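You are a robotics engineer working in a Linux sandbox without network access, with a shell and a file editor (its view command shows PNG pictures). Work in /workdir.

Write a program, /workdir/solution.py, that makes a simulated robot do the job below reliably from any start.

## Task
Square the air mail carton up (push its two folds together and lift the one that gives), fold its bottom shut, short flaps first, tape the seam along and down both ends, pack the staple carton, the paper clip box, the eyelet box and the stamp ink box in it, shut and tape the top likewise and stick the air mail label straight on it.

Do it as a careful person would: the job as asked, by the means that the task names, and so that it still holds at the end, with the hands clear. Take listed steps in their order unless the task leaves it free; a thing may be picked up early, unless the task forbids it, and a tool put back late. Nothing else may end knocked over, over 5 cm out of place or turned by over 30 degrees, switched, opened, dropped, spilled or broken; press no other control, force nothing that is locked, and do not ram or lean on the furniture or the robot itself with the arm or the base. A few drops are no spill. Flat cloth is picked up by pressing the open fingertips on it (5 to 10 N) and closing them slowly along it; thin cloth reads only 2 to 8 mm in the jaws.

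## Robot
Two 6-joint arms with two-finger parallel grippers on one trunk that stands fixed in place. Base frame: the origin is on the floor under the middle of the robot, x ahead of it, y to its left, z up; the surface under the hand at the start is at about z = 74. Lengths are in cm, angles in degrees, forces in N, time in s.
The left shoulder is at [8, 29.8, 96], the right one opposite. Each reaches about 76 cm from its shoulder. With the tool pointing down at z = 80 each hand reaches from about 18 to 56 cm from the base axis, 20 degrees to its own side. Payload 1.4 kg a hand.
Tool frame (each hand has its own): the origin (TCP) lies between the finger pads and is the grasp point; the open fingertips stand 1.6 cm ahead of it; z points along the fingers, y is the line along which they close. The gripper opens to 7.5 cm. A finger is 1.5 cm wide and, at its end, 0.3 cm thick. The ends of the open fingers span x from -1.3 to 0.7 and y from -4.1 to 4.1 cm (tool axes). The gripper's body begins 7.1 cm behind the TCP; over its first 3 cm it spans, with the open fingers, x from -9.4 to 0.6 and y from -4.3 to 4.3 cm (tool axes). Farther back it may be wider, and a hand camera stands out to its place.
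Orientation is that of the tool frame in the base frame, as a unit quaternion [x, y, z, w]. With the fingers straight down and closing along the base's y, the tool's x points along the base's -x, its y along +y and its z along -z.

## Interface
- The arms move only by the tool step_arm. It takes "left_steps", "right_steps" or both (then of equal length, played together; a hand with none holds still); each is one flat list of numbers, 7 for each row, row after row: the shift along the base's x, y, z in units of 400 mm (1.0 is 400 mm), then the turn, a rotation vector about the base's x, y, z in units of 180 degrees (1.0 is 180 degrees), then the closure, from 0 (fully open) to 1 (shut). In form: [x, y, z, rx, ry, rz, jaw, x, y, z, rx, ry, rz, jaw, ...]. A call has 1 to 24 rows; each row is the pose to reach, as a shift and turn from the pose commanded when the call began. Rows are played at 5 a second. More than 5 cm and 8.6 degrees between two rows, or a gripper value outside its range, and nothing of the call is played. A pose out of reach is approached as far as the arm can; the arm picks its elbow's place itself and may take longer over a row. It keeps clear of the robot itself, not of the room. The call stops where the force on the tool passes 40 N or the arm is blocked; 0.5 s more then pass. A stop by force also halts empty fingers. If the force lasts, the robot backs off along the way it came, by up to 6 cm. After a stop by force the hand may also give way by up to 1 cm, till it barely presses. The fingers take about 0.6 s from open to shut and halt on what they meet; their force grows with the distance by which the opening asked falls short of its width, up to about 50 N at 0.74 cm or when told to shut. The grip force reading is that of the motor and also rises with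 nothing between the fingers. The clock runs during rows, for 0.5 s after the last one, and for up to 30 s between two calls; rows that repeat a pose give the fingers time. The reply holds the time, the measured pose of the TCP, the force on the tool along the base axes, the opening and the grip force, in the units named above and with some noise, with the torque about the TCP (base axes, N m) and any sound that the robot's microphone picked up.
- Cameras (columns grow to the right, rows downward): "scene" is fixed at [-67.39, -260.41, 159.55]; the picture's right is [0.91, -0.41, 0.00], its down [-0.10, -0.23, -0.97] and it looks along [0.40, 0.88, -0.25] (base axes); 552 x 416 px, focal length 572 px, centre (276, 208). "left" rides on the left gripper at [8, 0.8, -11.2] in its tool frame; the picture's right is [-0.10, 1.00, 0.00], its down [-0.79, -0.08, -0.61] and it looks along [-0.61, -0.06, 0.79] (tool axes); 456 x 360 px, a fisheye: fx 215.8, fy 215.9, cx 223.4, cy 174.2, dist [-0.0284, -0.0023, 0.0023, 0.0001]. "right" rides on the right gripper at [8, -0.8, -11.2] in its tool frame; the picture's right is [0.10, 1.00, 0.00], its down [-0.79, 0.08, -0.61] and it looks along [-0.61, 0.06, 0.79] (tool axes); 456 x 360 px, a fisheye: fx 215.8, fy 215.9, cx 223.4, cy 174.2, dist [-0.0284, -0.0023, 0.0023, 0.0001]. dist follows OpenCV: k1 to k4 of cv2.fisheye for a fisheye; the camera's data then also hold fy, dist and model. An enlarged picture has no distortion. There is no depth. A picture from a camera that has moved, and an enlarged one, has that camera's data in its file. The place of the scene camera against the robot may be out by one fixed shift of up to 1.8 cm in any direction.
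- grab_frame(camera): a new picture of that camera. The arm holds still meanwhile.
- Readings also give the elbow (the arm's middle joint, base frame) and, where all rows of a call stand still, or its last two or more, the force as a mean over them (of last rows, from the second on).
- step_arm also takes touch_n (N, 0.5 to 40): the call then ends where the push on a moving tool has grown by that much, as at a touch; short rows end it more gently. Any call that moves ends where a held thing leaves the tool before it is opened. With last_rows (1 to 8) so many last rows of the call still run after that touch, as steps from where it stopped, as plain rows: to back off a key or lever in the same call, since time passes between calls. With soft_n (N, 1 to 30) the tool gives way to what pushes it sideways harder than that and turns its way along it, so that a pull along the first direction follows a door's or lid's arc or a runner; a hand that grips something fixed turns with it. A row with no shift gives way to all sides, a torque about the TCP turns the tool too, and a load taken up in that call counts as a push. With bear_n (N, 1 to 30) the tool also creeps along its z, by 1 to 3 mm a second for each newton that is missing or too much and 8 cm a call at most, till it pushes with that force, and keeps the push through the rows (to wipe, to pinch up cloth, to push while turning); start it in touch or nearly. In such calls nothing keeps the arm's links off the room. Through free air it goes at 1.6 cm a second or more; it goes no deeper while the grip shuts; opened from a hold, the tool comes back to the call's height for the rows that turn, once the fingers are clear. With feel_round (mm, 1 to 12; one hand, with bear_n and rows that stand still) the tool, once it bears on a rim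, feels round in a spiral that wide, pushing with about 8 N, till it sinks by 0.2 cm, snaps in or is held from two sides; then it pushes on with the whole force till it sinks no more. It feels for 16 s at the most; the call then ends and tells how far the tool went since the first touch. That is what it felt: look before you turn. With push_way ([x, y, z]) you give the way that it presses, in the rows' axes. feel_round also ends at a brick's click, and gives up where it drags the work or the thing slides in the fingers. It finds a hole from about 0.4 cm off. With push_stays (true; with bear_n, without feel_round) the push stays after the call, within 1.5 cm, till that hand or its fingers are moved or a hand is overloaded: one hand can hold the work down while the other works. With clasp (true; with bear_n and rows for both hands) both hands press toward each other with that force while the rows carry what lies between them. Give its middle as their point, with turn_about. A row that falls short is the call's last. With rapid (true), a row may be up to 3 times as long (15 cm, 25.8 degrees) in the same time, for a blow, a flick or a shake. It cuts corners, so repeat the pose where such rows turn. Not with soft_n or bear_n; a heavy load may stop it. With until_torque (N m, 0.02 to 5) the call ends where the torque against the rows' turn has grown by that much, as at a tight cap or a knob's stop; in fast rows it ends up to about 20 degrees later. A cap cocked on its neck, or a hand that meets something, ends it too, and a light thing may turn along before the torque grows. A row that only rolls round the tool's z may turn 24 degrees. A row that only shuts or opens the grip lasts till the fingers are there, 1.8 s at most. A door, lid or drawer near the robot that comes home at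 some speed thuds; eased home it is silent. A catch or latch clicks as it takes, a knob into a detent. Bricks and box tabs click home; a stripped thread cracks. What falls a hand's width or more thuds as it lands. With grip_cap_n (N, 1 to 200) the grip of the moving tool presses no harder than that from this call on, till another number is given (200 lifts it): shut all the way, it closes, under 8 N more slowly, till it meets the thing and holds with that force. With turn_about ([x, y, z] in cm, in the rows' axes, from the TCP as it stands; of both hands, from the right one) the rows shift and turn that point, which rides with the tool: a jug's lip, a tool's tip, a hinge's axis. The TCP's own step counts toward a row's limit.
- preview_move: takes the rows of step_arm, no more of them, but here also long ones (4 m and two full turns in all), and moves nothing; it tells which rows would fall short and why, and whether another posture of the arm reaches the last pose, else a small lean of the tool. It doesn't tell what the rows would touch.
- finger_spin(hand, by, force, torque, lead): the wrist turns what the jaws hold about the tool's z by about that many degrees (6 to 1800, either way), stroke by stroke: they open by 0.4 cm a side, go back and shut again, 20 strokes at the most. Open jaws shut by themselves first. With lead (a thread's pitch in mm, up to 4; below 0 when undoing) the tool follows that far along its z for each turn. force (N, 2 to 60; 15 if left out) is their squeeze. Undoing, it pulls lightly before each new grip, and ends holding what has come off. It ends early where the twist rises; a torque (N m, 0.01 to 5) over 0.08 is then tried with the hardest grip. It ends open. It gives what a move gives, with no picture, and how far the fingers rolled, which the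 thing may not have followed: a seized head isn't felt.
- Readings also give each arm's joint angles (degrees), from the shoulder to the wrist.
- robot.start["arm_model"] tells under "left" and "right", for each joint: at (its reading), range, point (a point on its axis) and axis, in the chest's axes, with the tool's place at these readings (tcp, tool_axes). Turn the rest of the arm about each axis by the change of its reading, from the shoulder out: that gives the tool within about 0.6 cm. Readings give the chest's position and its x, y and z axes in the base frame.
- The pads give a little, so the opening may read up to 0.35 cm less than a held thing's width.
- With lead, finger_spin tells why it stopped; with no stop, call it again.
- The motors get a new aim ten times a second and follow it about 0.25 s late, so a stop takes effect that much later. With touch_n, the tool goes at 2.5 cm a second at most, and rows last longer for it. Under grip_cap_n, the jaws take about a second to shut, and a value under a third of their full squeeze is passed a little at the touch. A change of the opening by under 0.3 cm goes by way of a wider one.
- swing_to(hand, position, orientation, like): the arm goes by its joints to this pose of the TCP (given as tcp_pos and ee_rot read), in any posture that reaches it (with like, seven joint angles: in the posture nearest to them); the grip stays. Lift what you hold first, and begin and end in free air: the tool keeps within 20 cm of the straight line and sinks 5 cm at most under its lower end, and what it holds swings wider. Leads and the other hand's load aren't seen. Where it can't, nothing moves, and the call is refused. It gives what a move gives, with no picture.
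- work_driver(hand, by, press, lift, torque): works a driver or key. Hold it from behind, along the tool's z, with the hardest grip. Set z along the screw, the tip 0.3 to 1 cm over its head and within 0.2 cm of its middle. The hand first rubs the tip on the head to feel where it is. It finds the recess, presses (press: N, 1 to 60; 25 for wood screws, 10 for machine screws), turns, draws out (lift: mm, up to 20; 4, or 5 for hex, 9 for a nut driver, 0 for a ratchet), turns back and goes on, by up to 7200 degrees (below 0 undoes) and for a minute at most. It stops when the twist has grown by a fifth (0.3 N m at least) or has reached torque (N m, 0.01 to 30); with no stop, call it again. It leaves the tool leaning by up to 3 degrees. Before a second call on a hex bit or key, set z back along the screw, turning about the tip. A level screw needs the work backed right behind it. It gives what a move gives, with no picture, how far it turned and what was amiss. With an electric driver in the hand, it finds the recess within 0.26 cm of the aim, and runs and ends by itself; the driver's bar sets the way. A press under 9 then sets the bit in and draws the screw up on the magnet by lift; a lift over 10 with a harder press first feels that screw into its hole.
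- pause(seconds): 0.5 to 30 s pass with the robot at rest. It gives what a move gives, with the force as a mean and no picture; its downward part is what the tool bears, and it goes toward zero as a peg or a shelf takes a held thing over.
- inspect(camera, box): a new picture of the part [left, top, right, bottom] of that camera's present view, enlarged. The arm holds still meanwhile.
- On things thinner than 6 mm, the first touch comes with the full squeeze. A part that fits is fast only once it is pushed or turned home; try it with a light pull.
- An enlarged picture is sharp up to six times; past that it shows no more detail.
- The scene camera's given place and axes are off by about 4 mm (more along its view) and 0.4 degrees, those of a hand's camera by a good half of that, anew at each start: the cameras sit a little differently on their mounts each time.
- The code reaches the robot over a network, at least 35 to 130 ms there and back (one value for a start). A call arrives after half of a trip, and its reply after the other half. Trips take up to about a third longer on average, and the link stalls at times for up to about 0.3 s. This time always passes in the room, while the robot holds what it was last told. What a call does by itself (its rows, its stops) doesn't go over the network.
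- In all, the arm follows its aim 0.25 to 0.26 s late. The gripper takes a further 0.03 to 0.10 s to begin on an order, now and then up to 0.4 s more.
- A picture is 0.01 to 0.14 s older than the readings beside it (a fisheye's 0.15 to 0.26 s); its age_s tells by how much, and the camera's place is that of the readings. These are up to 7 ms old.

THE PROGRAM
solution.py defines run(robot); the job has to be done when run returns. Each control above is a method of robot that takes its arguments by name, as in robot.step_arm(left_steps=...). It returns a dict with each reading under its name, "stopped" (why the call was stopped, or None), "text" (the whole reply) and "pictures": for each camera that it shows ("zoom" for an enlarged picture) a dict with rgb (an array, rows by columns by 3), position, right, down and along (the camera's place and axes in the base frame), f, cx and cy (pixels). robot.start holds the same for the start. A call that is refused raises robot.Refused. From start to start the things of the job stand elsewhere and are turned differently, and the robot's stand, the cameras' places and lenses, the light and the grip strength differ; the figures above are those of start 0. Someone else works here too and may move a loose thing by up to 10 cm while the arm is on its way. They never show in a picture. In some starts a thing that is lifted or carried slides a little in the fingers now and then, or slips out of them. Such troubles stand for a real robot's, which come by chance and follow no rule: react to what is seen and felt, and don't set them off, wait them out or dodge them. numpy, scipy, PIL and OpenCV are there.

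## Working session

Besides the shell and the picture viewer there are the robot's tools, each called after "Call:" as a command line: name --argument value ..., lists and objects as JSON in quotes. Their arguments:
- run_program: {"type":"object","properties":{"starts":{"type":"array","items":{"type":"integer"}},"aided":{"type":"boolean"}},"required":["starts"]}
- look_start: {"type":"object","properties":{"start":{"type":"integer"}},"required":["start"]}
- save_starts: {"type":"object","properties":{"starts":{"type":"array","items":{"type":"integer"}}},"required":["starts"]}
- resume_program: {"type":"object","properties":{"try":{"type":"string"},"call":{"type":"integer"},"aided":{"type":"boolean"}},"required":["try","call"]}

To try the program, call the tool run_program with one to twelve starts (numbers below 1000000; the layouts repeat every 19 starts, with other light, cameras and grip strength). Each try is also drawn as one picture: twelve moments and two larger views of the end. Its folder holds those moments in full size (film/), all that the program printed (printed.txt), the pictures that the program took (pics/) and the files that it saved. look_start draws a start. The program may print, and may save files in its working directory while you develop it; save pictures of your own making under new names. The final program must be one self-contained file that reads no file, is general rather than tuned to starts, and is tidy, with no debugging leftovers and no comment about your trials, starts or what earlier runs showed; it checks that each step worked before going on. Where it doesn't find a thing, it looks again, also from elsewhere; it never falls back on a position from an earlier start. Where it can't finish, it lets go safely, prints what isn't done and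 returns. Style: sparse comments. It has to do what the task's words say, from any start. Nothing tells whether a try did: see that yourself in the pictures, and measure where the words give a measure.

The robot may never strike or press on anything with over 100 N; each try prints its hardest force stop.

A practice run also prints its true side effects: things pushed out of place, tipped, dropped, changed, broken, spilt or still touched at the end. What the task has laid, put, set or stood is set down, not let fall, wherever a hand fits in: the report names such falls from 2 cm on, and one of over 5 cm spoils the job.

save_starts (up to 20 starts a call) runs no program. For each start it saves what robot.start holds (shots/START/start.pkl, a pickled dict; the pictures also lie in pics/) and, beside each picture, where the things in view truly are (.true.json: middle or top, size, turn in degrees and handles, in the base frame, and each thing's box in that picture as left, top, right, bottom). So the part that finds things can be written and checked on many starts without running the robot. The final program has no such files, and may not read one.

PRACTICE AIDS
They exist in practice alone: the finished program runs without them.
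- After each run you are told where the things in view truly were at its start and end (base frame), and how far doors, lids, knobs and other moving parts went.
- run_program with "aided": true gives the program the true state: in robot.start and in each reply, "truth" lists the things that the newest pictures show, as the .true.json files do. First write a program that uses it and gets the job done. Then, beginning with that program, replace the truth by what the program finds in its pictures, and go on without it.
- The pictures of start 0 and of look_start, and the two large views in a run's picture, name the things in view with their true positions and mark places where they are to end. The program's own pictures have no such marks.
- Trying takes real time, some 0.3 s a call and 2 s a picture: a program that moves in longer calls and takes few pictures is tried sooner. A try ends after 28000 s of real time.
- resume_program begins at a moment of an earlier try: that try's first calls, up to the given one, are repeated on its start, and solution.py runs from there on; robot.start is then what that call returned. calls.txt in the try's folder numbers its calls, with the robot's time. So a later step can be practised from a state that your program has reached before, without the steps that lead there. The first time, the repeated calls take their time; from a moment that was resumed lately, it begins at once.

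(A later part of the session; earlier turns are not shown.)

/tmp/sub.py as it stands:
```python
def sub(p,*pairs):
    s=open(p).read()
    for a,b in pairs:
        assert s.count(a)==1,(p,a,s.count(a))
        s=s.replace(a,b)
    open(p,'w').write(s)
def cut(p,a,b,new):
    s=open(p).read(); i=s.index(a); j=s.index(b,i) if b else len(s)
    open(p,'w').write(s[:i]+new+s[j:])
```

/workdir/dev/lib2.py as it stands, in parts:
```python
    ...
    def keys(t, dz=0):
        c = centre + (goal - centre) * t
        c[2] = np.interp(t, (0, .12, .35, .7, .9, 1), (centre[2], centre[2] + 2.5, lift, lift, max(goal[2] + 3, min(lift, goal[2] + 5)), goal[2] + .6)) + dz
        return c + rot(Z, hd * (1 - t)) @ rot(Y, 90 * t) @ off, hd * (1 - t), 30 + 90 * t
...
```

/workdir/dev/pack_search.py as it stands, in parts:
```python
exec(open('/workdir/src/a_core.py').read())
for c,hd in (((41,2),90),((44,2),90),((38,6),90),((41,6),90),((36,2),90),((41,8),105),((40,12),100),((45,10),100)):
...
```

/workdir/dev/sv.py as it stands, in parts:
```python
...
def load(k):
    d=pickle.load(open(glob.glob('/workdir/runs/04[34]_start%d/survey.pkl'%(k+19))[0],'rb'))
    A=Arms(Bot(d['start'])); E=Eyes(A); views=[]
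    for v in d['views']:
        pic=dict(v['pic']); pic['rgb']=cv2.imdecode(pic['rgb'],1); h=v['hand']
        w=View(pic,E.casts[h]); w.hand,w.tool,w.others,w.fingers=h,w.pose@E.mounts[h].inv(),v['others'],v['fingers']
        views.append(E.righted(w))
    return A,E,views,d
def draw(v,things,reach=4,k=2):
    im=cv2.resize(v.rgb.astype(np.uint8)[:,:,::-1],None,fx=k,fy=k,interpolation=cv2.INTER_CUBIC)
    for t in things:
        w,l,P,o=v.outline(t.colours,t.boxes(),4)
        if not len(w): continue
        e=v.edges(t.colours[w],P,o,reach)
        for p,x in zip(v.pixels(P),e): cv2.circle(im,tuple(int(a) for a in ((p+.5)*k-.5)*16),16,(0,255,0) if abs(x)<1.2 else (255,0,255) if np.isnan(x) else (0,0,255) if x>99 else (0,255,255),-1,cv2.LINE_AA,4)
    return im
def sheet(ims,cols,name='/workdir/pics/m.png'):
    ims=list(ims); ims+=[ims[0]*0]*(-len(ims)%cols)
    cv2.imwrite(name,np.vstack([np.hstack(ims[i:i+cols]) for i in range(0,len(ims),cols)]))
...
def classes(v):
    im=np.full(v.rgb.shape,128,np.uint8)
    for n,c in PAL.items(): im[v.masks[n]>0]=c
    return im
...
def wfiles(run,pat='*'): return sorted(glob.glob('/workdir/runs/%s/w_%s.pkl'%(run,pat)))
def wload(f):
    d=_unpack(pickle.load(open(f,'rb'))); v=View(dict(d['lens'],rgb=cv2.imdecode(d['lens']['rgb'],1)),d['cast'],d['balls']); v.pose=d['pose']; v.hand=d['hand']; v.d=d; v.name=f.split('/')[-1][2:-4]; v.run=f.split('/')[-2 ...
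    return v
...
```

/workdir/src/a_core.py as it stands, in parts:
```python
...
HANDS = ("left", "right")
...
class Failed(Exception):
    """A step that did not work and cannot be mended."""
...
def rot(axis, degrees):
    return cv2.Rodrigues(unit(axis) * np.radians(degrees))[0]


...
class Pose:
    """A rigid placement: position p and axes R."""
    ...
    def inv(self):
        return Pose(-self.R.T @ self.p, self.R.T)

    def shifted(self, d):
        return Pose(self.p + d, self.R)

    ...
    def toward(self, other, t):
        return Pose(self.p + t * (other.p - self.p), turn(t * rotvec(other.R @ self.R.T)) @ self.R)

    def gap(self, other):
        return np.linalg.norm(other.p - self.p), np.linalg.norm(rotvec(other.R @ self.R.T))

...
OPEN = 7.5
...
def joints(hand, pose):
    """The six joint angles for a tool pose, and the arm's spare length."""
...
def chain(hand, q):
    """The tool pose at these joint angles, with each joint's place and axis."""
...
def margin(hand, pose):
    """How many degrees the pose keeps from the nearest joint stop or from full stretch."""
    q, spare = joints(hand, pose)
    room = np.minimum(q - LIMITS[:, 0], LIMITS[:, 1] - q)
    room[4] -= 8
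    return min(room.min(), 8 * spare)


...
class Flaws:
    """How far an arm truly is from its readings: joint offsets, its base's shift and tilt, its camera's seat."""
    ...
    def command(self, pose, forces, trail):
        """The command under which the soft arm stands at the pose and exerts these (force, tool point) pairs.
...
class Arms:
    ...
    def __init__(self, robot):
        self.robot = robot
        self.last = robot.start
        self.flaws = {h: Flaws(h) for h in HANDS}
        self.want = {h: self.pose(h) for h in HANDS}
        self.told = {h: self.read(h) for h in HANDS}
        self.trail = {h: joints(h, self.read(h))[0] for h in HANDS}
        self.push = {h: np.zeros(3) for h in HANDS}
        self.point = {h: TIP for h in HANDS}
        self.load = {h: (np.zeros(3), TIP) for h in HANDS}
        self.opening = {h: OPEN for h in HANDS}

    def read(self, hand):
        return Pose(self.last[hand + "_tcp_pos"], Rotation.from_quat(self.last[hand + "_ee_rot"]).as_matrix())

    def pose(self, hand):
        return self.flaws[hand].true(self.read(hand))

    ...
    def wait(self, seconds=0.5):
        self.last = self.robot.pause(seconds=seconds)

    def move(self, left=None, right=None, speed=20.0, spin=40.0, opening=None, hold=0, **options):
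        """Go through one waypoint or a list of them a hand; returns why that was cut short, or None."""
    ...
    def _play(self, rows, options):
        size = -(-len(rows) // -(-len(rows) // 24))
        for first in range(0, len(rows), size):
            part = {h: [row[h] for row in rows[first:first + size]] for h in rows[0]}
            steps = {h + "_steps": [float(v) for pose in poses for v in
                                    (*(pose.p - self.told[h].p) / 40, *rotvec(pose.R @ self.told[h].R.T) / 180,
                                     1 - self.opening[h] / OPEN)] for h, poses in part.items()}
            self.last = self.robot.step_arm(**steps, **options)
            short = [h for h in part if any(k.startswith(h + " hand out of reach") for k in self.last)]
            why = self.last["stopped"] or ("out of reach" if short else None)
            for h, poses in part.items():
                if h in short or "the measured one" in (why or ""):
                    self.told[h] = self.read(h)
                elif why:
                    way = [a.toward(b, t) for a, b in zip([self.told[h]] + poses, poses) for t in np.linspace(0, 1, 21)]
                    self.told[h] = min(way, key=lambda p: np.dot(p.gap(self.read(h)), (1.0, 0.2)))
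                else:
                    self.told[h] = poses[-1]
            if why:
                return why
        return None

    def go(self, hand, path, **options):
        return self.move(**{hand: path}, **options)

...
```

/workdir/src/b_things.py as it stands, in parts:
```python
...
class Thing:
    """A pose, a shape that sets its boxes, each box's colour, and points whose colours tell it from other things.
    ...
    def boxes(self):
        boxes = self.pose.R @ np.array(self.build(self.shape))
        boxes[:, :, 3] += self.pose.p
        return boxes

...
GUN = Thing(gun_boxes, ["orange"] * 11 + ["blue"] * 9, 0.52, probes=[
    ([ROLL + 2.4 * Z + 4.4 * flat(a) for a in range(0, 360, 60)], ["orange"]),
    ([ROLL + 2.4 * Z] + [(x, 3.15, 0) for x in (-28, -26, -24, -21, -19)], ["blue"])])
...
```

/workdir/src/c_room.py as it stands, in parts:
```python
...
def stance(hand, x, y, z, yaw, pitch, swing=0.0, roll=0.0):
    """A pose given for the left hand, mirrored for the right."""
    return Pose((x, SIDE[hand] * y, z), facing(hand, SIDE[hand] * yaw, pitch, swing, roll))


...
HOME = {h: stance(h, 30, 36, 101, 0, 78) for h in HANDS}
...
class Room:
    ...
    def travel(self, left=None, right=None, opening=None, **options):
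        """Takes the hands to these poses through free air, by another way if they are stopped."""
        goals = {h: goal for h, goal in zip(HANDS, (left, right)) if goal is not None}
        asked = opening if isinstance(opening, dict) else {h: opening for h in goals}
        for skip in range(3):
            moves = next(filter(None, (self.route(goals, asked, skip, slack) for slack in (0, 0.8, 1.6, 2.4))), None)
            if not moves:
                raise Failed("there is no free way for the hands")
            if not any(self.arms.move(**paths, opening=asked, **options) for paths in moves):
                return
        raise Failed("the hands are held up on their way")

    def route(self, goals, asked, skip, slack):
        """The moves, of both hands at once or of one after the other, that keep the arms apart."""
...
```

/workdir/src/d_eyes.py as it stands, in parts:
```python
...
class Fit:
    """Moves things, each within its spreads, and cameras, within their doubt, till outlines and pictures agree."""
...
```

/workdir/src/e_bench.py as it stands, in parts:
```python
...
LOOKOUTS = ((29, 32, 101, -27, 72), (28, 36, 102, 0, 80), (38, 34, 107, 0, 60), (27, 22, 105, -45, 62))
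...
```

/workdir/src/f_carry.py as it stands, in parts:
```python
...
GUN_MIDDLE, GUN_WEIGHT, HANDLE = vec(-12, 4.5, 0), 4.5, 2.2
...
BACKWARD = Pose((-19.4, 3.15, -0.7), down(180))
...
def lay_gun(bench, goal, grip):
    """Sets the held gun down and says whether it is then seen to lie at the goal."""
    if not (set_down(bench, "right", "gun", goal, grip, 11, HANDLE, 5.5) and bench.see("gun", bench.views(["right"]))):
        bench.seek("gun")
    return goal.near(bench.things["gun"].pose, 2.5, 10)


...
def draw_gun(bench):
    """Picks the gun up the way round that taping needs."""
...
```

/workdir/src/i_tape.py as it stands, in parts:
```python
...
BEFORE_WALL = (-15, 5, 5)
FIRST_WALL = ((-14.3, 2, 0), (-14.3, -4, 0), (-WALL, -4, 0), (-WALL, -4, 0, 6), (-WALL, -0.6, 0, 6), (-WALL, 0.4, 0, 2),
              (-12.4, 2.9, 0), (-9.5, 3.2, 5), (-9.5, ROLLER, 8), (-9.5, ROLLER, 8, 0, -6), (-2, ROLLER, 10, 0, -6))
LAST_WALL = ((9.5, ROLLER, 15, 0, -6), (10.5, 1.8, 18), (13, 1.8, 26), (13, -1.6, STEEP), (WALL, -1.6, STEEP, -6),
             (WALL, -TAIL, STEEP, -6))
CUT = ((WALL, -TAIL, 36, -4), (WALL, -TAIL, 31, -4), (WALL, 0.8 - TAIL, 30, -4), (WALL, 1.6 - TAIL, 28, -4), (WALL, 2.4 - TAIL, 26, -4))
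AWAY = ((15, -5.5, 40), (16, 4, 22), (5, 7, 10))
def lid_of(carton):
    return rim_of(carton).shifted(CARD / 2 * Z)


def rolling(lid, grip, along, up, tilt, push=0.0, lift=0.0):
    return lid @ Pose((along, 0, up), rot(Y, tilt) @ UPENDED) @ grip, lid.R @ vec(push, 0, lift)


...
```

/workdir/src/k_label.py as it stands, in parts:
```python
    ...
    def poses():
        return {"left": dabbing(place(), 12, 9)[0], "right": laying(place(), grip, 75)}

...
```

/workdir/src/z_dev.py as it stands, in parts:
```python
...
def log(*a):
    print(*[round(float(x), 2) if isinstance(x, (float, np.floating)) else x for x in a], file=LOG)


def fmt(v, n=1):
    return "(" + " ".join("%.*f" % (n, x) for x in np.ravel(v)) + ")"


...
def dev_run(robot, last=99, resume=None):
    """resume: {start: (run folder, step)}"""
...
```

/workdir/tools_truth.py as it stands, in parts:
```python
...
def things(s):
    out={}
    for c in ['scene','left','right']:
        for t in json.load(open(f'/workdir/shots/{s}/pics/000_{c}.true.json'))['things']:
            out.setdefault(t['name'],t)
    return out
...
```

```bash
cd /workdir && grep -E "LAG|STOP|travel failed" runs/049_start60/log.txt | cut -c1-170
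```

```text
   LAG lifted told-read 2.1/3.8 told-true 2.9/6.9 (-0.1 -1.9 -1.2 0.9 3.1 -0.0) (-40.8 15.1 0.0 111.8 49.5 89.9 92.2) None
   LAG arrived told-read 5.2/10.3 told-true 7.1/13.9 (0.2 -1.5 -2.3 -5.5 0.6 -1.4) (10.9 13.9 0.0 84.5 -12.8 48.0 -4.1) None
   LAG (-18, 8, 5) nohold told-read 5.1/10.3 told-true 7.0/13.9 (0.1 -1.4 -2.3 -5.6 0.7 -1.4) (10.9 13.9 0.0 84.5 -12.9 48.0 -4.1) None
   LAG still 1 told-read 5.1/10.3 told-true 7.0/13.9 (0.1 -1.4 -2.4 -5.4 0.7 -1.4) (10.9 13.9 0.0 84.5 -12.9 48.0 -4.1) None
   LAG still 2 told-read 5.1/10.2 told-true 7.0/13.9 (0.1 -1.4 -2.4 -5.5 0.8 -1.3) (10.9 13.9 0.0 84.5 -12.9 47.9 -4.1) None
   LAG still 3 told-read 5.1/10.2 told-true 7.0/13.9 (0.1 -1.4 -2.3 -5.6 0.8 -1.3) (10.9 13.9 0.0 84.4 -12.9 47.9 -4.1) None
   LAG still 8 told-read 5.1/10.2 told-true 7.0/13.8 (0.1 -1.4 -2.3 -5.4 0.7 -1.5) (10.9 13.9 0.0 84.4 -12.9 47.9 -4.1) None
   LAG (-15, 6, 5) nohold told-read 5.3/10.1 told-true 7.2/13.7 (0.1 -2.7 -0.7 -6.2 -0.0 -0.8) (14.2 10.6 0.0 94.0 -18.0 51.3 -4.5) None
   [184] STOP stopped in row 1 (right hand): the arm was blocked; the commanded pose is now the measured one
   LAG still 1 told-read 0.0/0.0 told-true 2.0/3.7 (0.0 0.0 0.0 0.0 0.0 0.0) (14.1 11.2 0.0 94.7 -13.6 51.1 -4.0) stopped in row 1 (right hand): the arm w
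   LAG (-18, 3, 5) nohold told-read 2.3/4.0 told-true 4.2/7.6 (-0.1 -1.5 -0.4 -1.4 0.2 -0.9) (10.6 15.0 0.0 95.0 -28.4 47.4 -4.6) None
   LAG still 1 told-read 2.2/3.9 told-true 4.2/7.5 (-0.1 -1.5 -0.4 -1.3 0.1 -1.0) (10.6 15.0 0.0 95.0 -28.5 47.4 -4.6) None
   LAG still 2 told-read 2.2/3.9 told-true 4.2/7.5 (-0.1 -1.5 -0.4 -1.3 0.1 -1.0) (10.6 15.0 0.0 95.0 -28.5 47.4 -4.6) None
   LAG still 3 told-read 2.2/3.9 told-true 4.1/7.4 (-0.1 -1.5 -0.5 -1.2 0.2 -1.0) (10.6 15.0 0.0 94.9 -28.5 47.4 -4.6) None
   LAG still 8 told-read 2.2/3.8 told-true 4.1/7.3 (-0.1 -1.6 -0.4 -1.1 0.1 -0.9) (10.6 15.0 0.0 94.9 -28.5 47.4 -4.6) None
   LAG (-18, 12, 5) nohold told-read 1.7/2.1 told-true 3.6/5.5 (-0.3 -2.2 1.0 -0.1 0.2 -1.0) (10.8 17.4 0.0 69.7 -7.8 47.3 -4.6) None
   LAG still 1 told-read 1.6/2.0 told-true 3.5/5.4 (-0.2 -2.2 1.1 -0.0 0.1 -0.9) (10.8 17.4 0.0 69.7 -7.9 47.3 -4.6) None
   LAG still 2 told-read 1.6/2.0 told-true 3.5/5.4 (-0.2 -2.3 1.1 -0.1 0.1 -0.9) (10.8 17.4 0.0 69.7 -7.9 47.3 -4.6) None
   LAG still 3 told-read 1.6/2.0 told-true 3.5/5.4 (-0.2 -2.3 1.2 -0.1 0.1 -0.9) (10.8 17.4 0.0 69.7 -7.9 47.3 -4.6) None
   LAG still 8 told-read 1.6/2.0 told-true 3.5/5.4 (-0.2 -2.3 1.2 -0.1 0.1 -0.9) (10.8 17.4 0.0 69.6 -7.8 47.3 -4.6) None
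   [195] STOP stopped in row 4 (right hand): the arm was blocked; the commanded pose is now the measured one
   LAG (-18, 8, 15) nohold told-read 0.0/0.0 told-true 2.1/3.7 (0.0 0.0 0.0 0.0 0.0 0.0) (15.0 11.2 0.0 89.0 -13.0 50.9 -13.9) stopped in row 4 (right hand): the arm w
   [196] STOP stopped in row 2 (right hand): the arm was blocked; the commanded pose is now the measured one
   LAG still 1 told-read 0.0/0.0 told-true 2.1/3.7 (0.0 0.0 0.0 0.0 0.0 0.0) (15.3 10.0 0.0 90.2 -13.1 51.9 -14.5) stopped in row 2 (right hand): the arm w
   LAG (-18, 8, 0) nohold told-read 1.3/2.0 told-true 3.2/5.4 (-0.7 -0.1 -1.4 -0.2 2.1 0.5) (9.1 16.8 0.0 80.0 -16.7 47.3 -0.1) None
   LAG still 1 told-read 1.3/1.9 told-true 3.2/5.3 (-0.7 -0.2 -1.5 0.1 2.0 0.3) (9.1 16.8 0.0 80.0 -16.7 47.2 0.0) None
   LAG still 2 told-read 1.3/1.9 told-true 3.2/5.3 (-0.7 -0.2 -1.5 0.0 2.0 0.3) (9.1 16.8 0.0 79.9 -16.7 47.2 0.0) None
   LAG still 3 told-read 1.3/1.9 told-true 3.2/5.3 (-0.7 -0.2 -1.4 0.0 2.0 0.3) (9.1 16.8 0.0 79.9 -16.7 47.2 0.0) None
   LAG still 8 told-read 1.3/1.9 told-true 3.2/5.3 (-0.7 -0.2 -1.4 -0.0 2.0 0.3) (9.1 16.8 0.0 79.9 -16.7 47.2 0.0) None
   LAG (-22, 8, 0) nohold told-read 1.0/1.6 told-true 2.9/4.6 (-0.5 -0.1 -2.1 2.1 1.8 -0.8) (5.3 23.6 0.0 71.0 -15.9 43.4 1.0) None
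   LAG still 1 told-read 1.0/1.7 told-true 2.9/4.8 (-0.5 -0.0 -2.1 1.9 2.0 -0.7) (5.3 23.6 0.0 71.0 -15.9 43.4 1.0) None
   LAG still 2 told-read 1.0/1.7 told-true 2.9/4.8 (-0.5 -0.0 -2.1 1.9 2.0 -0.7) (5.3 23.6 0.0 71.0 -15.9 43.4 1.0) None
   LAG still 3 told-read 1.0/1.7 told-true 2.9/4.8 (-0.5 -0.0 -2.1 1.9 2.0 -0.7) (5.3 23.6 0.0 71.0 -15.8 43.4 1.0) None
   LAG still 8 told-read 1.0/1.7 told-true 2.9/4.8 (-0.5 -0.0 -2.0 1.8 1.9 -0.7) (5.3 23.6 0.0 70.9 -15.8 43.4 1.0) None
   [207] STOP stopped in row 4 (right hand): the arm was blocked; the commanded pose is now the measured one
   LAG back told-read 0.0/0.0 told-true 2.0/3.7 (0.0 0.0 0.0 0.0 0.0 0.0) (10.9 15.7 0.0 83.1 -12.6 48.0 -4.2) stopped in row 4 (right hand): the arm w
   [208] STOP stopped in row 6 (right hand): the arm was blocked; the commanded pose is now the measured one
   LAG down 6 told-read 0.0/0.0 told-true 2.0/3.7 (0.0 0.0 0.0 0.0 0.0 0.0) (10.8 15.6 0.0 94.6 -23.2 47.9 -4.3) stopped in row 6 (right hand): the arm w
   LAG up 6 told-read 2.9/3.4 told-true 4.9/6.9 (0.1 -3.1 0.5 -0.3 -0.2 -0.7) (10.8 15.4 0.0 81.8 -17.5 47.6 -4.7) None
   LAG down 3 told-read 2.2/3.1 told-true 4.2/6.7 (0.1 -2.5 0.8 -0.7 -0.2 -0.8) (10.8 15.3 0.0 93.7 -29.0 47.6 -4.7) None
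   LAG up 3 told-read 2.6/3.0 told-true 4.6/6.5 (0.0 -2.5 -0.1 0.2 -0.2 -0.7) (10.9 15.2 0.0 82.2 -17.9 47.6 -4.7) None
   LAG down 1.5 told-read 2.0/3.0 told-true 4.0/6.5 (-0.1 -2.4 1.0 -1.1 -0.1 -0.6) (10.9 15.2 0.0 93.6 -28.7 47.7 -5.0) None
   LAG up 1.5 told-read 2.5/2.8 told-true 4.5/6.4 (0.1 -2.5 0.1 -0.1 -0.4 -0.5) (10.8 15.1 0.0 82.1 -17.6 47.4 -5.0) None
```

```bash
cd /workdir && python3 - <<'E'
exec(open('/tmp/sub.py').read())
sub('src/a_core.py',("""            for h, poses in part.items():
                if h in short or "the measured one" in (why or ""):
                    self.told[h] = self.read(h)
                elif why:
                    way = [a.toward(b, t) for a, b in zip([self.told[h]] + poses, poses) for t in np.linspace(0, 1, 21)]
                    self.told[h] = min(way, key=lambda p: np.dot(p.gap(self.read(h)), (1.0, 0.2)))
                else:
                    self.told[h] = poses[-1]
            if why:
                return why
        return None
""","""            if why:
                self.wait(0.7)
                for h in part:
                    self.told[h] = self.flaws[h].command(self.pose(h), [self.load[h]], joints(h, self.read(h))[0])
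                return why
            self.told.update({h: poses[-1] for h, poses in part.items()})
        return None
"""))
E
grep -h -B1 -A2 "STOP" runs/048_start69/log.txt runs/048_start62/log.txt runs/048_start71/log.txt | cut -c1-250 | head -24; grep -rn "touch_n" src/[a-y]*.py
```

```text
[333] SEE carton (42.3 2.4 79.3) hd 87  0.80/169 shape(89 82 93 81 93 -4 -2 4 -3) ERR(-0.0 -0.0 0.1)(0.0 -0.2 -0.5)(2 -8 3 -9 3 -2 -3 -0 -4)
   [334] STOP stopped in row 13 (right hand): the force on the tool passed its limit at 41 N (the readings are from after the stop); the commanded pose is now the m
[334] fold_short:13 | l (42.9 14.3 85.4) e(0.0 0.0 0.0) F(1 1 -0) w0.0 | r (42.8 -9.4 87.7) e(0.0 0.0 0.0) F(1 -2 2) w0.0  fb=90 lb=90 lw=87 rb=90
[335] fold_short:16 | l (42.7 8.6 96.6) e(0.1 -0.0 0.1) F(0 0 -1) w0.0 | r (41.2 -4.3 95.2) e(-0.8 -0.2 -1.3) F(3 1 -0) w0.0  bb=90 lb=90 lw=87 rb=90
--
[355] fold_long:19 | l (30.5 0.5 88.0) e(-0.0 0.2 -0.2) F(-0 0 2) w0.0 | r (50.4 4.9 91.5) e(0.2 0.3 1.5) F(2 1 2) w0.0  bb=90 fb=90 ft=4 lt=87 lw=88 rt=72
   [356] STOP stopped in row 18 (right hand): the force on the tool passed its limit at 42 N (the readings are from after the stop); the commanded pose is now the m
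[356] fold_long:19 | l (35.3 -1.1 92.0) e(0.0 0.0 0.0) F(1 -1 3) w0.0 | r (48.3 2.1 91.8) e(0.0 0.0 0.0) F(1 -2 3) w0.0  fb=90 lb=90 lt=87 lw=88 rt=72
[357] fold_long:23 | l (34.6 0.3 91.5) e(-0.0 0.1 -1.1) r(1 -3 1) F(-0 -0 -1) w0.0 | r (44.7 5.3 92.4) e(-1.0 0.6 -1.6) r(0 5 2) F(0 1 -0) w0.0  bb=90 lb=90 lt=87 lw=88 rt=72
--
[245] take_up:9 | l (48.0 31.6 81.8) e(-0.1 0.0 -0.5) F(2 -0 -1) w4.5  bb=90 fb=90 lb=90 lw=87
   [246] STOP stopped in row 14 (left hand): the held thing left the tool; the commanded pose is now the measured one
   [246] heard: thud
[246] ~put_in:15 | l (36.2 32.8 99.5) e(0.0 0.0 0.0) F(3 0 1) w1.7  lb=90 lw=87
```

```bash
cd /workdir && python3 - <<'E'
exec(open('/tmp/sub.py').read())
sub('src/a_core.py',("""                self.wait(0.7)
                for h in part:
""","""                self.wait(0.7)
                self.lost.update(part)
                for h in part:
"""),("""        self.opening = {h: OPEN for h in HANDS}

""","""        self.opening = {h: OPEN for h in HANDS}
        self.lost = set()

"""),("""    def go(self, hand, path, **options):
""",'''    def regain(self, hand):
        """After a stop the robot's aim is only roughly known; the tool's miss in free air tells the rest."""
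        self.wait(0.7)
        pose, want, told = self.pose(hand), self.want[hand], self.told[hand]
        self.told[hand] = Pose(told.p + pose.p - want.p, pose.R @ want.R.T @ told.R)
        if not self.load[hand][0].any():
            self.lost.remove(hand)
        self.go(hand, want, speed=8, hold=1)

    def go(self, hand, path, **options):
'''))
sub('src/c_room.py',("""            if not any(self.arms.move(**paths, opening=asked, **options) for paths in moves):
                return
""","""            if not any(self.arms.move(**paths, opening=asked, **options) for paths in moves):
                for h in self.arms.lost & goals.keys():
                    self.arms.regain(h)
                return
"""))
E
cat > dev/r3.py <<'E'
def lag(A, tag, why):
    h = "right"
    log("   LAG", tag, "told-read %.1f/%.1f told-true %.1f/%.1f" % (*A.told[h].gap(A.read(h)), *A.told[h].gap(A.pose(h))), fmt(joints(h, A.told[h])[0] - joints(h, A.read(h))[0]), "e", fmt(A.pose(h).p - A.want[h].p), why and why[:18])
def lay_tape(b):
    A = b.arms
    grip, lid = draw_gun(b), lid_of(b.things["carton"])
    def at(*key): return rolling(lid, grip, *key)[0]
    base = at(-19, 9, 5)
    b.room.travel(left=stance("left", *LOOKOUTS[0]), right=base, speed=15, spin=30)
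    def back():
        for _ in range(3):
            why = A.go("right", base, speed=12, spin=30)
            if not why: break
        if A.lost: A.regain("right")
        lag(A, "base", why)
    q0 = joints("right", base)[0]
    def Q(**k):
        q = q0.copy()
        for n, v in k.items(): q[int(n[1]) - 1] += v
        return chain("right", q)[0]
    for name, P in (("swing0", Q(q5=-35, q1=-5)), ("far", Q(q5=12, q2=22, q3=-34, q4=12, q1=-8))):
        log("   LAG ----", name, fmt(P.p), margin("right", P))
        lag(A, "arrive", A.go("right", P, speed=10, spin=25))
        for sp in (5, 3, 1.5):
            lag(A, "down %s" % sp, A.go("right", P.shifted(-3 * Z), speed=sp)); lag(A, "up %s" % sp, A.go("right", P, speed=sp))
        lag(A, "downup", A.go("right", [P.shifted(-3 * Z), P], speed=3))
        for n in (1, 2, 4):
            A.go("right", P.shifted(3 * Z), speed=8); lag(A, "hold %d" % n, A.go("right", P, speed=4, hold=n))
        back()
    b.room.travel(left=HOME["left"])
    lay_gun(b, b.gun_park, grip)
    b.room.travel(**HOME, hold=2); lag(A, "home", None)
    raise Failed("end")
def run(robot):
    _r = restore
    def rs(spy, path):
        b = _r(spy, path); b.arms.lost = set(); return b
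    globals()["restore"] = rs
    dev_run(robot, resume={60: ("048_start60", 5)})
E
./mk.sh dev/r3.py
```

```text
built
```

Call:
resume_program --try "048_start60" --call 150

```text
start 60: the program ran to its end; ended at 403 s after 85 calls; force stops 0; side effects: none; picture: runs/050_start60/film.png
truly, at the start (base frame, cm): staple carton middle [55.9, 44.6, 75.5], turned -71.0 degrees; air mail carton inside top [51.3, 5.8, 81.3], turned -138.0 degrees; paper clip box middle [34.8, 41.2, 75.2], turned -31.0 degrees; eyelet box middle [31.6, 26.9, 75.4], turned 94.0 degrees; stamp ink box middle [63.4, 28.2, 75.7], turned -180.0 degrees; air mail label middle [58.5, -50.0, 81.5], turned -90.0 degrees; air mail carton right bottom flap middle [35.7, -3.0, 74.4], turned to -0.0 degrees (shut 90.0, open 0.0); air mail carton back bottom flap middle [38.1, -0.4, 75.1], turned to 0.0 degrees (shut 90.0, open 0.0); air mail carton right wall middle [41.2, -9.2, 74.4], turned to 2.0 degrees (shut 90.0, open 0.0); air mail carton back wall middle [43.8, -6.9, 75.1], turned to 178.0 degrees (shut 90.0, open 0.0); air mail carton front bottom flap middle [48.5, 8.9, 74.2], turned to 0.0 degrees (shut 90.0, open 0.0); air mail carton left bottom flap middle [51.4, 10.9, 74.8], turned to 0.0 degrees (shut 90.0, open 0.0); air mail carton right top flap middle [46.7, -15.3, 74.4], turned to -0.0 degrees (shut 90.0, open 0.0); air mail carton back top flap middle [49.6, -13.3, 75.1], turned to 0.0 degrees (shut 90.0, open 0.0); air mail carton left wall middle [56.9, 4.8, 74.8], turned to 2.0 degrees (shut 90.0, open 0.0); air mail carton front top flap middle [60.0, -4.0, 74.2], turned to 0.0 degrees (shut 90.0, open 0.0)
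truly, at the end (base frame, cm): air mail carton middle [37.5, -4.2, 86.1], turned -37.0 degrees; staple carton middle [31.5, 30.5, 75.5], turned -178.0 degrees; paper clip box middle [34.8, 41.2, 75.2], turned -31.0 degrees; eyelet box middle [45.8, 34.7, 75.4], turned 7.0 degrees; stamp ink box middle [43.4, 48.7, 75.7], turned -153.0 degrees; air mail label middle [58.5, -50.0, 81.5], turned -90.0 degrees; air mail carton left bottom flap middle [36.3, 5.5, 90.7], turned to 91.8 degrees (shut 90.0, open 0.0); air mail carton left wall middle [33.6, 7.7, 86.1], turned to 87.3 degrees (shut 90.0, open 0.0); air mail carton front bottom flap middle [39.2, -2.0, 93.5], turned to 50.4 degrees (shut 90.0, open 0.0); air mail carton back bottom flap middle [45.0, 4.6, 93.4], turned to 52.5 degrees (shut 90.0, open 0.0); air mail carton back wall middle [46.7, 6.8, 86.1], turned to 92.7 degrees (shut 90.0, open 0.0); air mail carton left top flap middle [33.6, 7.7, 77.9], turned to 0.0 degrees (shut 90.0, open 0.0); air mail carton right bottom flap middle [47.9, -2.9, 90.9], turned to 89.3 degrees (shut 90.0, open 0.0); air mail carton front top flap middle [37.5, -4.2, 77.5], turned to 0.2 degrees (shut 90.0, open 0.0); air mail carton right wall middle [50.7, -5.1, 86.1], turned to 87.3 degrees (shut 90.0, open 0.0); air mail carton back top flap middle [46.6, 6.8, 77.5], turned to 1.1 degrees (shut 90.0, open 0.0)
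truly, parts that move: air mail carton right bottom flap turns from 90 (shut) to 0 (open) degrees: -0 at the start, -0 to 89.3 on the way, 89.3 at the end; air mail carton back bottom flap turns from 90 (shut) to 0 (open) degrees: 0 at the start, 0 to 52.6 on the way, 52.5 at the end; air mail carton right wall turns from 90 (shut) to 0 (open) degrees: 2 at the start, 2 to 88.5 on the way, 87.3 at the end; air mail carton back wall turns from 90 (shut) to 0 (open) degrees: 178 at the start, 91.5 to 178 on the way, 92.7 at the end; air mail carton front bottom flap turns from 90 (shut) to 0 (open) degrees: 0 at the start, 0 to 50.8 on the way, 50.4 at the end; air mail carton left bottom flap turns from 90 (shut) to 0 (open) degrees: 0 at the start, 0 to 91.9 on the way, 91.8 at the end; air mail carton right top flap turns from 90 (shut) to 0 (open) degrees: -0 at the start, -0 to -0 on the way, -0 at the end; air mail carton back top flap turns from 90 (shut) to 0 (open) degrees: 0 at the start, 0 to 1.1 on the way, 1.1 at the end
```

```bash
cd /workdir && grep -E "LAG|STOP|FAILED|Error|regain" runs/050_start60/log.txt | cut -c1-150
```

```text
   LAG ---- swing0 (65.0 -23.8 120.0) 55.68
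   LAG arrive told-read 4.5/8.0 told-true 6.7/11.9 (0.1 -0.8 -1.7 -5.2 -0.5 -0.9) e (-0.1 -0.3 1.1) None
   [178] STOP stopped in row 3 (right hand): the arm was blocked; the commanded pose is now the measured one
   LAG down 5 told-read 6.5/10.5 told-true 8.6/14.5 (0.0 -2.3 -2.0 -6.0 0.0 -0.9) e (0.0 0.0 0.0) stopped in row 3 (
   LAG up 5 told-read 8.5/12.7 told-true 10.6/16.7 (0.1 -2.2 -4.3 -5.9 0.1 -1.5) e (0.3 -0.3 -2.8) None
   [181] STOP stopped in row 5 (right hand): the arm was blocked; the commanded pose is now the measured one
   LAG down 3 told-read 6.4/10.2 told-true 8.4/14.2 (0.0 -2.3 -2.0 -5.8 -0.0 -0.9) e (0.0 0.0 0.0) stopped in row 5 (
   [183] STOP stopped in row 16 (right hand): the arm was blocked; the commanded pose is now the measured one
   LAG up 3 told-read 6.4/10.2 told-true 8.4/14.2 (-0.0 -2.3 -2.0 -5.8 0.0 -0.9) e (0.0 0.0 0.0) stopped in row 16 
   [185] STOP stopped in row 7 (right hand): the held thing left the tool; the commanded pose is now the measured one
   LAG down 1.5 told-read 6.8/10.9 told-true 9.0/14.9 (0.0 -2.3 -2.1 -6.3 0.0 -0.9) e (0.0 0.0 0.0) stopped in row 7 (
   LAG up 1.5 told-read 8.0/12.0 told-true 10.1/16.0 (0.0 -2.6 -3.4 -5.7 0.3 -1.3) e (0.3 -0.1 -2.0) None
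   LAG downup told-read 7.4/11.3 told-true 9.5/15.3 (-0.0 -2.0 -3.5 -5.6 0.3 -1.2) e (0.1 -0.1 -1.4) None
   LAG hold 1 told-read 8.0/12.6 told-true 10.1/16.6 (-0.1 -2.6 -2.7 -6.9 0.4 -1.3) e (0.0 -0.1 -2.0) None
   LAG hold 2 told-read 8.0/12.6 told-true 10.2/16.6 (-0.1 -2.8 -2.5 -7.0 0.3 -1.3) e (0.1 -0.1 -2.0) None
   LAG hold 4 told-read 7.8/12.5 told-true 10.0/16.5 (-0.0 -2.9 -2.1 -7.2 0.3 -1.3) e (0.1 -0.1 -1.8) None
[197] regain:7 | r (59.5 -8.7 119.6) e(-0.1 0.3 -0.6) F(-3 -0 -1) w0.0  
   LAG base told-read 5.0/9.7 told-true 6.8/13.3 (-0.1 -1.5 -1.7 -6.4 0.5 -0.1) e (-0.1 0.3 -0.6) None
   LAG ---- far (65.8 -15.5 120.2) 13.99
   LAG arrive told-read 4.7/9.1 told-true 6.2/12.6 (-0.5 -1.2 -1.5 -7.8 1.3 1.8) e (-0.1 -0.0 -0.6) None
   LAG down 5 told-read 5.9/10.7 told-true 7.5/14.2 (-0.6 -3.6 1.1 -10.0 1.2 2.3) e (0.3 0.1 -1.2) None
   LAG up 5 told-read 4.2/8.6 told-true 5.8/12.2 (-0.5 -1.4 -0.1 -9.1 1.2 2.5) e (-0.2 -0.0 -0.2) None
   LAG down 3 told-read 5.8/10.5 told-true 7.4/14.0 (-0.5 -3.9 1.8 -10.5 1.1 2.5) e (0.4 -0.0 -1.1) None
   LAG up 3 told-read 4.4/8.7 told-true 6.0/12.2 (-0.5 -1.3 -0.9 -8.4 1.1 2.4) e (-0.2 0.0 -0.4) None
   LAG down 1.5 told-read 5.8/10.6 told-true 7.4/14.2 (-0.4 -3.4 1.1 -10.2 1.1 2.5) e (0.3 -0.1 -1.1) None
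   LAG up 1.5 told-read 4.3/8.2 told-true 5.8/11.7 (-0.3 -1.6 -0.3 -8.2 0.7 2.4) e (-0.1 -0.1 -0.2) None
   LAG downup told-read 4.4/8.7 told-true 6.0/12.2 (-0.4 -2.0 0.5 -9.2 0.8 2.5) e (-0.0 -0.0 -0.4) None
   LAG hold 1 told-read 5.3/9.6 told-true 6.9/13.2 (-0.3 -2.9 0.7 -9.2 0.8 2.3) e (0.0 -0.1 -0.6) None
   LAG hold 2 told-read 5.3/9.8 told-true 6.9/13.3 (-0.3 -2.9 0.8 -9.6 0.8 2.4) e (-0.0 -0.1 -0.7) None
   LAG hold 4 told-read 5.9/10.4 told-true 7.4/13.9 (-0.4 -3.2 0.3 -9.3 0.9 2.3) e (0.2 -0.1 -1.2) None
[214] regain:7 | r (59.7 -9.1 120.5) e(0.0 -0.0 0.3) F(2 1 1) w0.0  
   LAG base told-read 4.6/8.8 told-true 6.5/12.4 (0.2 -2.1 -0.9 -5.2 -0.1 -0.9) e (0.0 -0.0 0.3) None
[219] regain:7 | r (32.6 -48.5 85.4) e(-0.6 0.0 -0.2) F(-1 0 -2) w0.0  
[224] regain:7 | r (29.4 -31.6 99.6) e(-0.2 0.1 0.1) F(-0 1 -0) w0.0  
SEEK FAILED gun 0.02/10 0.00/0 0.00/0 0.00/0 0.02/10 0.16/62 0.16/61 0.07/24
FAILED Failed('the gun is not to be seen')
```

```bash
cd /workdir && cat > /tmp/t1.py <<'E'
exec(open('/workdir/dev/sv.py').read())
fl=Flaws('right')
for z,hd in ((91.4,143),(84.7,143),(91.4,150)):
    lid=Pose((41.7,1.6,z),rot(Z,hd)); grip=BACKWARD
    print(z,hd)
    for key in (BEFORE_WALL,(-15,5,20),(-15,5,35),(-15,5,-10))+FIRST_WALL+LAST_WALL+CUT[:2]+AWAY:
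        pose,F=rolling(lid,grip,*key)
        tr=joints('right',pose)[0]
        c=fl.command(pose,[(F,grip.inv().p),(GUN_WEIGHT*Z,grip.inv()@GUN_MIDDLE)],tr.copy())
        r=fl.command(pose,[(0*F,grip.inv().p)],tr.copy())
        if z>90 and hd==143 or key in (BEFORE_WALL,LAST_WALL[-1]): print('  %-28s'%(key,),np.round(joints('right',c)[0]-joints('right',r)[0],1),np.round(tr))
E
python3 /tmp/t1.py; grep -E "^\[1(7[5-9]|8[0-9])\]|heard" runs/050_start60/log.txt | cut -c1-130
```

```text
91.4 143
  (-15, 5, 5)                  [-0.  -2.7 -1.5 -6.2  0.  -0.9] [ 13.  12.  95. -17. 130.  -5.]
  (-15, 5, 20)                 [ 0.  -2.7 -1.6 -6.7  0.  -1.8] [ 21.   4. 105. -19. 122. -20.]
  (-15, 5, 35)                 [ 0.  -2.6 -1.6 -6.9 -0.  -2.5] [ 29.  -1. 116. -24. 114. -35.]
  (-15, 5, -10)                [ 0.  -2.8 -1.4 -5.4  0.1  0.4] [  7.  21.  85. -17. 136.  10.]
  (-14.3, 2, 0)                [ 0.  -2.7 -1.5 -6.   0.  -0.6] [ 12.  15.  99. -24. 131.   0.]
  (-14.3, -4, 0)               [ 0.  -2.7 -1.4 -6.   0.  -0.6] [ 12.  18. 108. -37. 131.   0.]
  (-12.15, -4, 0)              [ 0.  -2.7 -1.4 -6.1  0.  -0.6] [ 14.  16. 112. -38. 129.   0.]
  (-12.15, -4, 0, 6)           [ 2.  -2.5 -0.5 -0.3  6.4  8.2] [ 14.  16. 112. -38. 129.   0.]
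  (-12.15, -0.6, 0, 6)         [ 2.  -2.5 -0.6 -0.3  6.4  8.2] [ 14.  13. 107. -30. 129.   0.]
  (-12.15, 0.4, 0, 2)          [ 0.7 -2.7 -1.2 -4.3  2.7  2.8] [ 14.  12. 106. -28. 129.   0.]
  (-12.4, 2.9, 0)              [ 0.  -2.7 -1.5 -6.   0.  -0.6] [ 14.  12. 101. -22. 129.   0.]
  (-9.5, 3.2, 5)               [-0.  -2.7 -1.5 -6.3  0.  -1. ] [ 20.   5. 107. -22. 123.  -5.]
  (-9.5, 1.4, 8)               [ 0.  -2.6 -1.5 -6.4  0.  -1.2] [ 22.   4. 112. -26. 121.  -8.]
  (-9.5, 1.4, 8, 0, -6)        [ 0.   0.5  0.4  1.6 -0.  -1.2] [ 22.   4. 112. -26. 121.  -8.]
  (-2, 1.4, 10, 0, -6)         [ 0.   0.5  0.5  2.  -0.  -1. ] [ 34.  -3. 120. -27. 109. -10.]
  (9.5, 1.4, 15, 0, -6)        [-0.   0.5  0.5  2.1  0.  -0.1] [ 59.  -7. 123. -27.  84. -15.]
  (10.5, 1.8, 18)              [ 0.  -2.5 -1.5 -6.4 -0.  -2. ] [ 63.  -6. 122. -26.  80. -18.]
  (13, 1.8, 26)                [ 0.  -2.5 -1.4 -6.  -0.  -2.4] [ 73.  -2. 121. -28.  70. -26.]
  (13, -1.6, 46)               [ 0.  -2.  -1.2 -5.  -0.1 -3.2] [ 84.  11. 125. -46.  59. -46.]
  (12.15, -1.6, 46, -6)        [-2.  -1.9 -0.6 -1.4 -6.4 -9.7] [ 83.  10. 126. -46.  60. -46.]
  (12.15, -7.0, 46, -6)        [-2.1 -1.4 -0.3 -1.2 -6.3 -9.7] [ 83.  18. 131. -59.  60. -46.]
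  (12.15, -7.0, 36, -4)        [-1.4 -1.8 -0.8 -3.6 -4.5 -7.7] [ 78.  12. 133. -54.  65. -36.]
  (12.15, -7.0, 31, -4)        [-1.4 -1.9 -0.9 -4.  -4.4 -7.6] [ 75.   9. 134. -52.  68. -31.]
  (15, -5.5, 40)               [ 0.  -1.8 -1.2 -5.1 -0.1 -2.9] [ 84.  14. 127. -51.  59. -40.]
  (16, 4, 22)                  [ 0.  -2.5 -1.5 -6.  -0.  -2.2] [ 75.  -2. 115. -22.  68. -22.]
  (5, 7, 10)                   [ 0.  -2.4 -1.6 -6.5 -0.  -1.5] [ 47.  -8. 111. -13.  96. -10.]
84.7 143
  (-15, 5, 5)                  [ 0.  -2.7 -1.5 -6.2  0.  -0.9] [ 13.  15. 107. -32. 130.  -5.]
  (12.15, -7.0, 46, -6)        [-2.2 -1.  -0.1 -1.  -6.2 -9.7] [ 83.  31. 133. -75.  60. -46.]
91.4 150
  (-15, 5, 5)                  [ 0.  -2.8 -1.5 -5.9  0.  -0.9] [ 13.  18.  87. -15. 137.  -5.]
  (12.15, -7.0, 46, -6)        [-2.  -1.4 -0.6 -3.1 -6.3 -9.7] [ 82.  12. 140. -62.  68. -46.]
[176] ~lay_tape:5 | l (29.7 31.6 99.7) e(0.1 -0.1 0.2) F(0 -0 -0) w0.0 | r (59.5 -9.1 120.2) e(-0.2 0.0 0.1) F(-3 -0 -4) w2.2  
[177] lay_tape:19 | r (66.4 -23.8 121.4) e(-0.1 -0.3 1.1) F(-3 -0 -6) w2.2  
[179] lay_tape:21 | r (66.3 -23.8 113.7) e(0.0 0.0 0.0) F(0 0 -3) w2.2  
[180] lay_tape:21 | r (66.8 -23.8 117.3) e(0.3 -0.3 -2.8) r(0 3 -1) F(0 -0 -5) w2.2  
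[182] lay_tape:21 | r (66.4 -23.8 110.7) e(0.0 0.0 0.0) F(0 -0 -3) w2.2  
[184] lay_tape:21 | r (66.3 -23.6 113.5) e(0.0 0.0 0.0) F(-0 0 -3) w2.2  
   [185] heard: thud
[186] lay_tape:21 | r (66.9 -23.7 116.6) e(0.0 0.0 0.0) F(-0 -0 0) w0.0  
[187] lay_tape:21 | r (66.9 -23.6 118.1) e(0.3 -0.1 -2.0) F(-1 0 -2) w0.0  
[188] lay_tape:22 | r (66.6 -23.6 118.7) e(0.1 -0.1 -1.4) F(-3 0 -2) w0.0  
[189] lay_tape:24 | r (66.3 -23.7 121.9) e(-0.3 -0.2 -1.2) F(-2 0 -2) w0.0  
```

View /workdir/runs/050_start60/film.png

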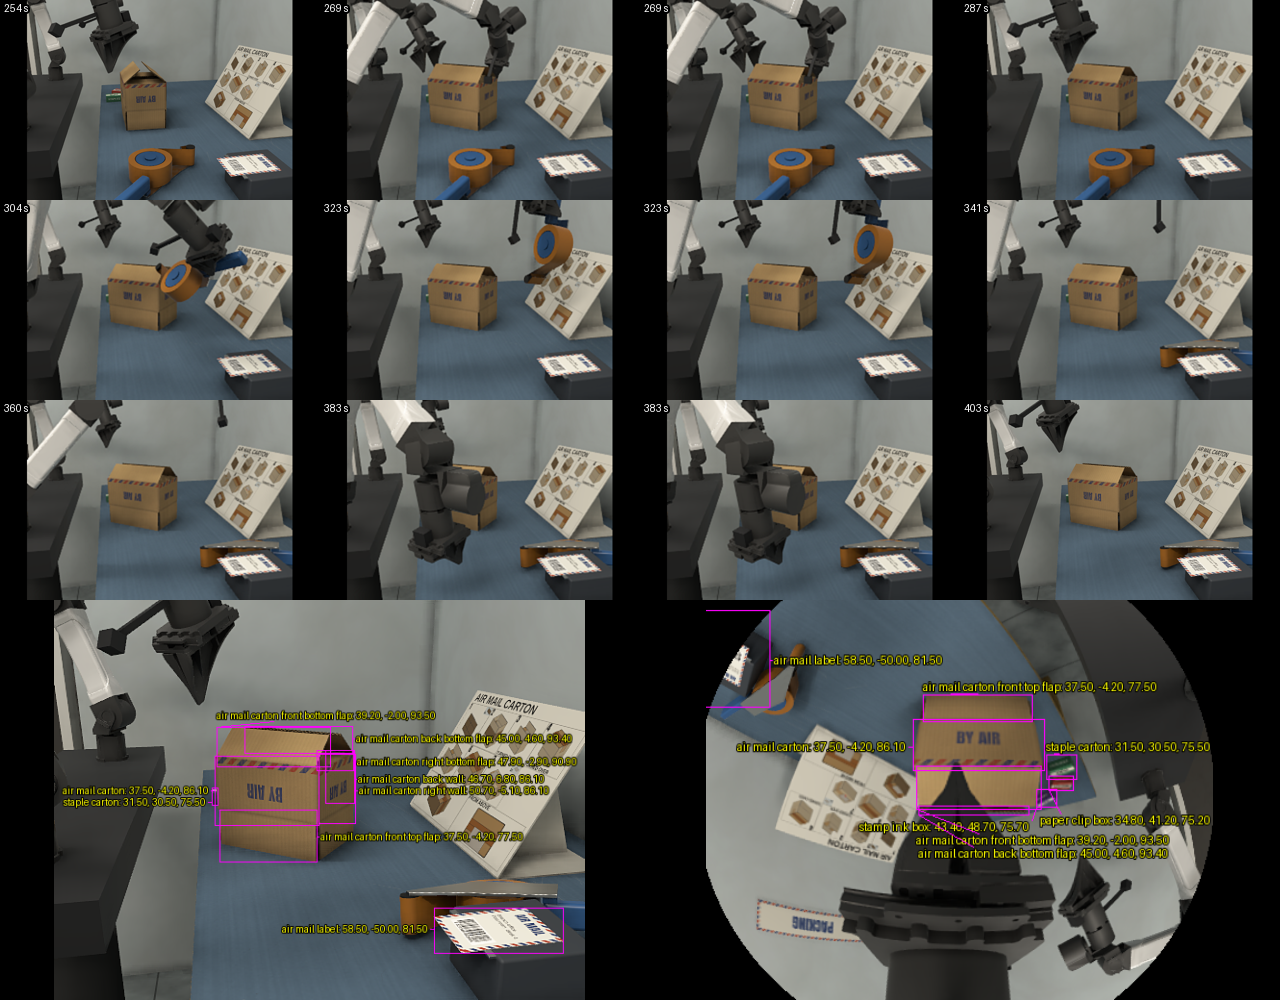

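```bash
cd /workdir && for d in runs/048_start*; do grep -E "SEAT|GUN" $d/log.txt | awk -v d=${d: -2} '/SEAT/{if(s)print s; s=d" "$0" y:"; n=0} /GUN/{n++; if(n<=3||n==4) s=s" "$3} END{if(s)print s}'; done | sed 's/SEAT //' | cut -c1-170
```

```text
59 0.76/106 seen (0.3 -8.5 1.0)(-18.5 0.0 2.7) true (0.4 -11.8 2.1)(-30.0 0.3 0.8) y: -3.9 -3.3 -3.1 -2.6
59 0.52/85 seen (0.3 0.5 0.0)(1.7 -0.6 -1.2) true (0.6 -0.6 -0.3)(0.0 -0.2 -2.4) y: -0.9 -0.6 -0.6 -0.3
59 0.56/91 seen (0.4 -0.1 0.2)(-0.5 -0.8 -1.7) true (0.6 -0.3 -0.1)(0.1 -0.0 1.0) y: -0.7 -0.2 -0.3 0.3
62 0.61/92 seen (0.2 0.3 -0.2)(1.8 -0.2 -1.4) true (0.3 -0.5 -0.7)(-0.0 0.2 -0.9) y: -0.1 -0.4 -0.4 -0.5
64 0.58/91 seen (0.2 0.6 -0.1)(2.6 -0.1 -1.7) true (0.3 -0.7 -0.6)(0.6 1.0 -1.3) y: -1.6 -1.4 -0.4 -0.4
64 0.59/91 seen (0.2 0.8 -0.1)(2.4 -0.3 -0.9) true (0.4 -0.2 -0.5)(1.3 1.3 0.0) y: -0.8 -0.5 -0.6 -0.6
65 0.60/96 seen (0.4 0.4 0.2)(2.4 -1.2 -1.4) true (0.3 -0.0 -0.3)(1.5 -0.4 1.6) y: -1.3 -0.9 -0.4 -0.6
65 0.59/99 seen (0.3 0.1 0.2)(0.3 -0.8 -1.4) true (0.3 -0.3 -0.3)(0.9 0.2 -2.0) y: 0.0 -0.1 0.1 0.2
67 0.78/122 seen (0.4 0.8 0.2)(2.4 -1.1 -1.1) true (0.2 -0.2 -0.3)(0.5 0.5 -2.4) y: -0.9 -0.7 -0.8 -0.9
67 0.77/122 seen (0.1 0.3 0.2)(0.9 0.2 -1.1) true (0.5 0.0 0.1)(1.2 0.0 -0.1) y: -1.2 -0.2 -0.1 -0.1
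68 0.54/85 seen (0.2 0.5 -0.2)(1.9 -0.3 -1.6) true (0.2 -0.4 -0.8)(0.8 0.5 0.6) y: -0.2 -0.5 -0.5 -0.6
68 0.51/81 seen (0.3 0.3 -0.2)(0.8 -0.8 -1.9) true (0.3 -0.0 -0.8)(1.5 0.6 1.2) y: -0.1 -0.2 0.1 -0.0
69 0.54/83 seen (0.2 0.2 -0.1)(1.2 -0.4 -1.3) true (0.1 -0.5 -0.6)(0.6 1.0 -1.2) y: -0.4 -0.3 -0.4 -0.2
70 0.39/61 seen (0.0 0.0 0.0)(0.0 0.0 0.0) true (0.0 -0.3 -0.8)(0.7 0.4 -1.9) y: -0.1 -0.3 -0.1 -0.1
70 0.43/65 seen (0.0 0.0 0.0)(0.0 0.0 0.0) true (0.2 -0.1 -0.5)(0.9 0.2 0.2) y: -0.2 -0.1 -0.3 -0.4
71 0.60/90 seen (0.0 0.3 0.1)(1.1 0.2 -0.7) true (-0.0 -0.2 -0.4)(0.6 0.7 0.5) y: -0.6 -0.4 -0.4 -0.3
71 0.62/96 seen (0.2 0.3 0.1)(1.0 -0.3 -0.8) true (0.0 0.1 -0.2)(1.3 0.7 1.5) y: -0.3 -0.2 -0.5 -0.6
72 0.56/88 seen (0.2 0.2 -0.1)(1.4 -0.3 -1.2) true (0.1 -0.6 -0.6)(0.5 0.8 -1.9) y: -0.7 -0.4 -0.3 -0.4
72 0.61/99 seen (0.2 -0.2 -0.2)(-0.3 -0.3 -1.4) true (0.1 -0.6 -0.5)(0.3 1.0 -1.3) y: -0.0 0.2 0.1 -0.2
74 0.61/91 seen (0.1 0.8 -0.2)(2.3 -0.4 -1.5) true (0.2 0.0 -0.7)(0.9 0.6 0.6) y: -0.4 -0.6 -0.2 -0.3
74 0.60/93 seen (0.4 1.4 0.0)(3.7 -1.1 -1.4) true (0.6 0.7 -0.4)(2.1 -0.0 0.4) y: -2.0 -1.5 -1.5 -1.1
74 0.58/92 seen (0.6 1.6 0.1)(3.9 -2.0 -1.7) true (0.5 0.9 -0.3)(2.4 0.2 -0.4) y: -0.8 -0.9 -1.3 -0.9
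```

```bash
cd /workdir && cat > /tmp/t2.py <<'E'
exec(open('/workdir/dev/sv.py').read())
ims=[]
for run,k in (('048_start64',0),('048_start70',0),('048_start59',0)):
    V=[wload(f) for f in wfiles(run,'*seat_in_hand*')[2*k:2*k+2]]
    hand=V[0].d['hands']['right']; boxes=GUN.at(BACKWARD.inv()).boxes()
    T=Thing(lambda _: boxes, GUN.colours, 0.45).at(hand)
    fit=Fit([T],[(0.5,0.5,0.5,5,5,5)],V,(30,20,14,9,6,4,3))
    ims+=[draw(v,[fit.thing],k=1.4 if 0 else 1) for v in V]
    ims+=[classes(V[1])]
sheet([cv2.resize(i,None,fx=1.15,fy=1.15) for i in ims],3)
E
python3 /tmp/t2.py
```

```text
(no output)
```

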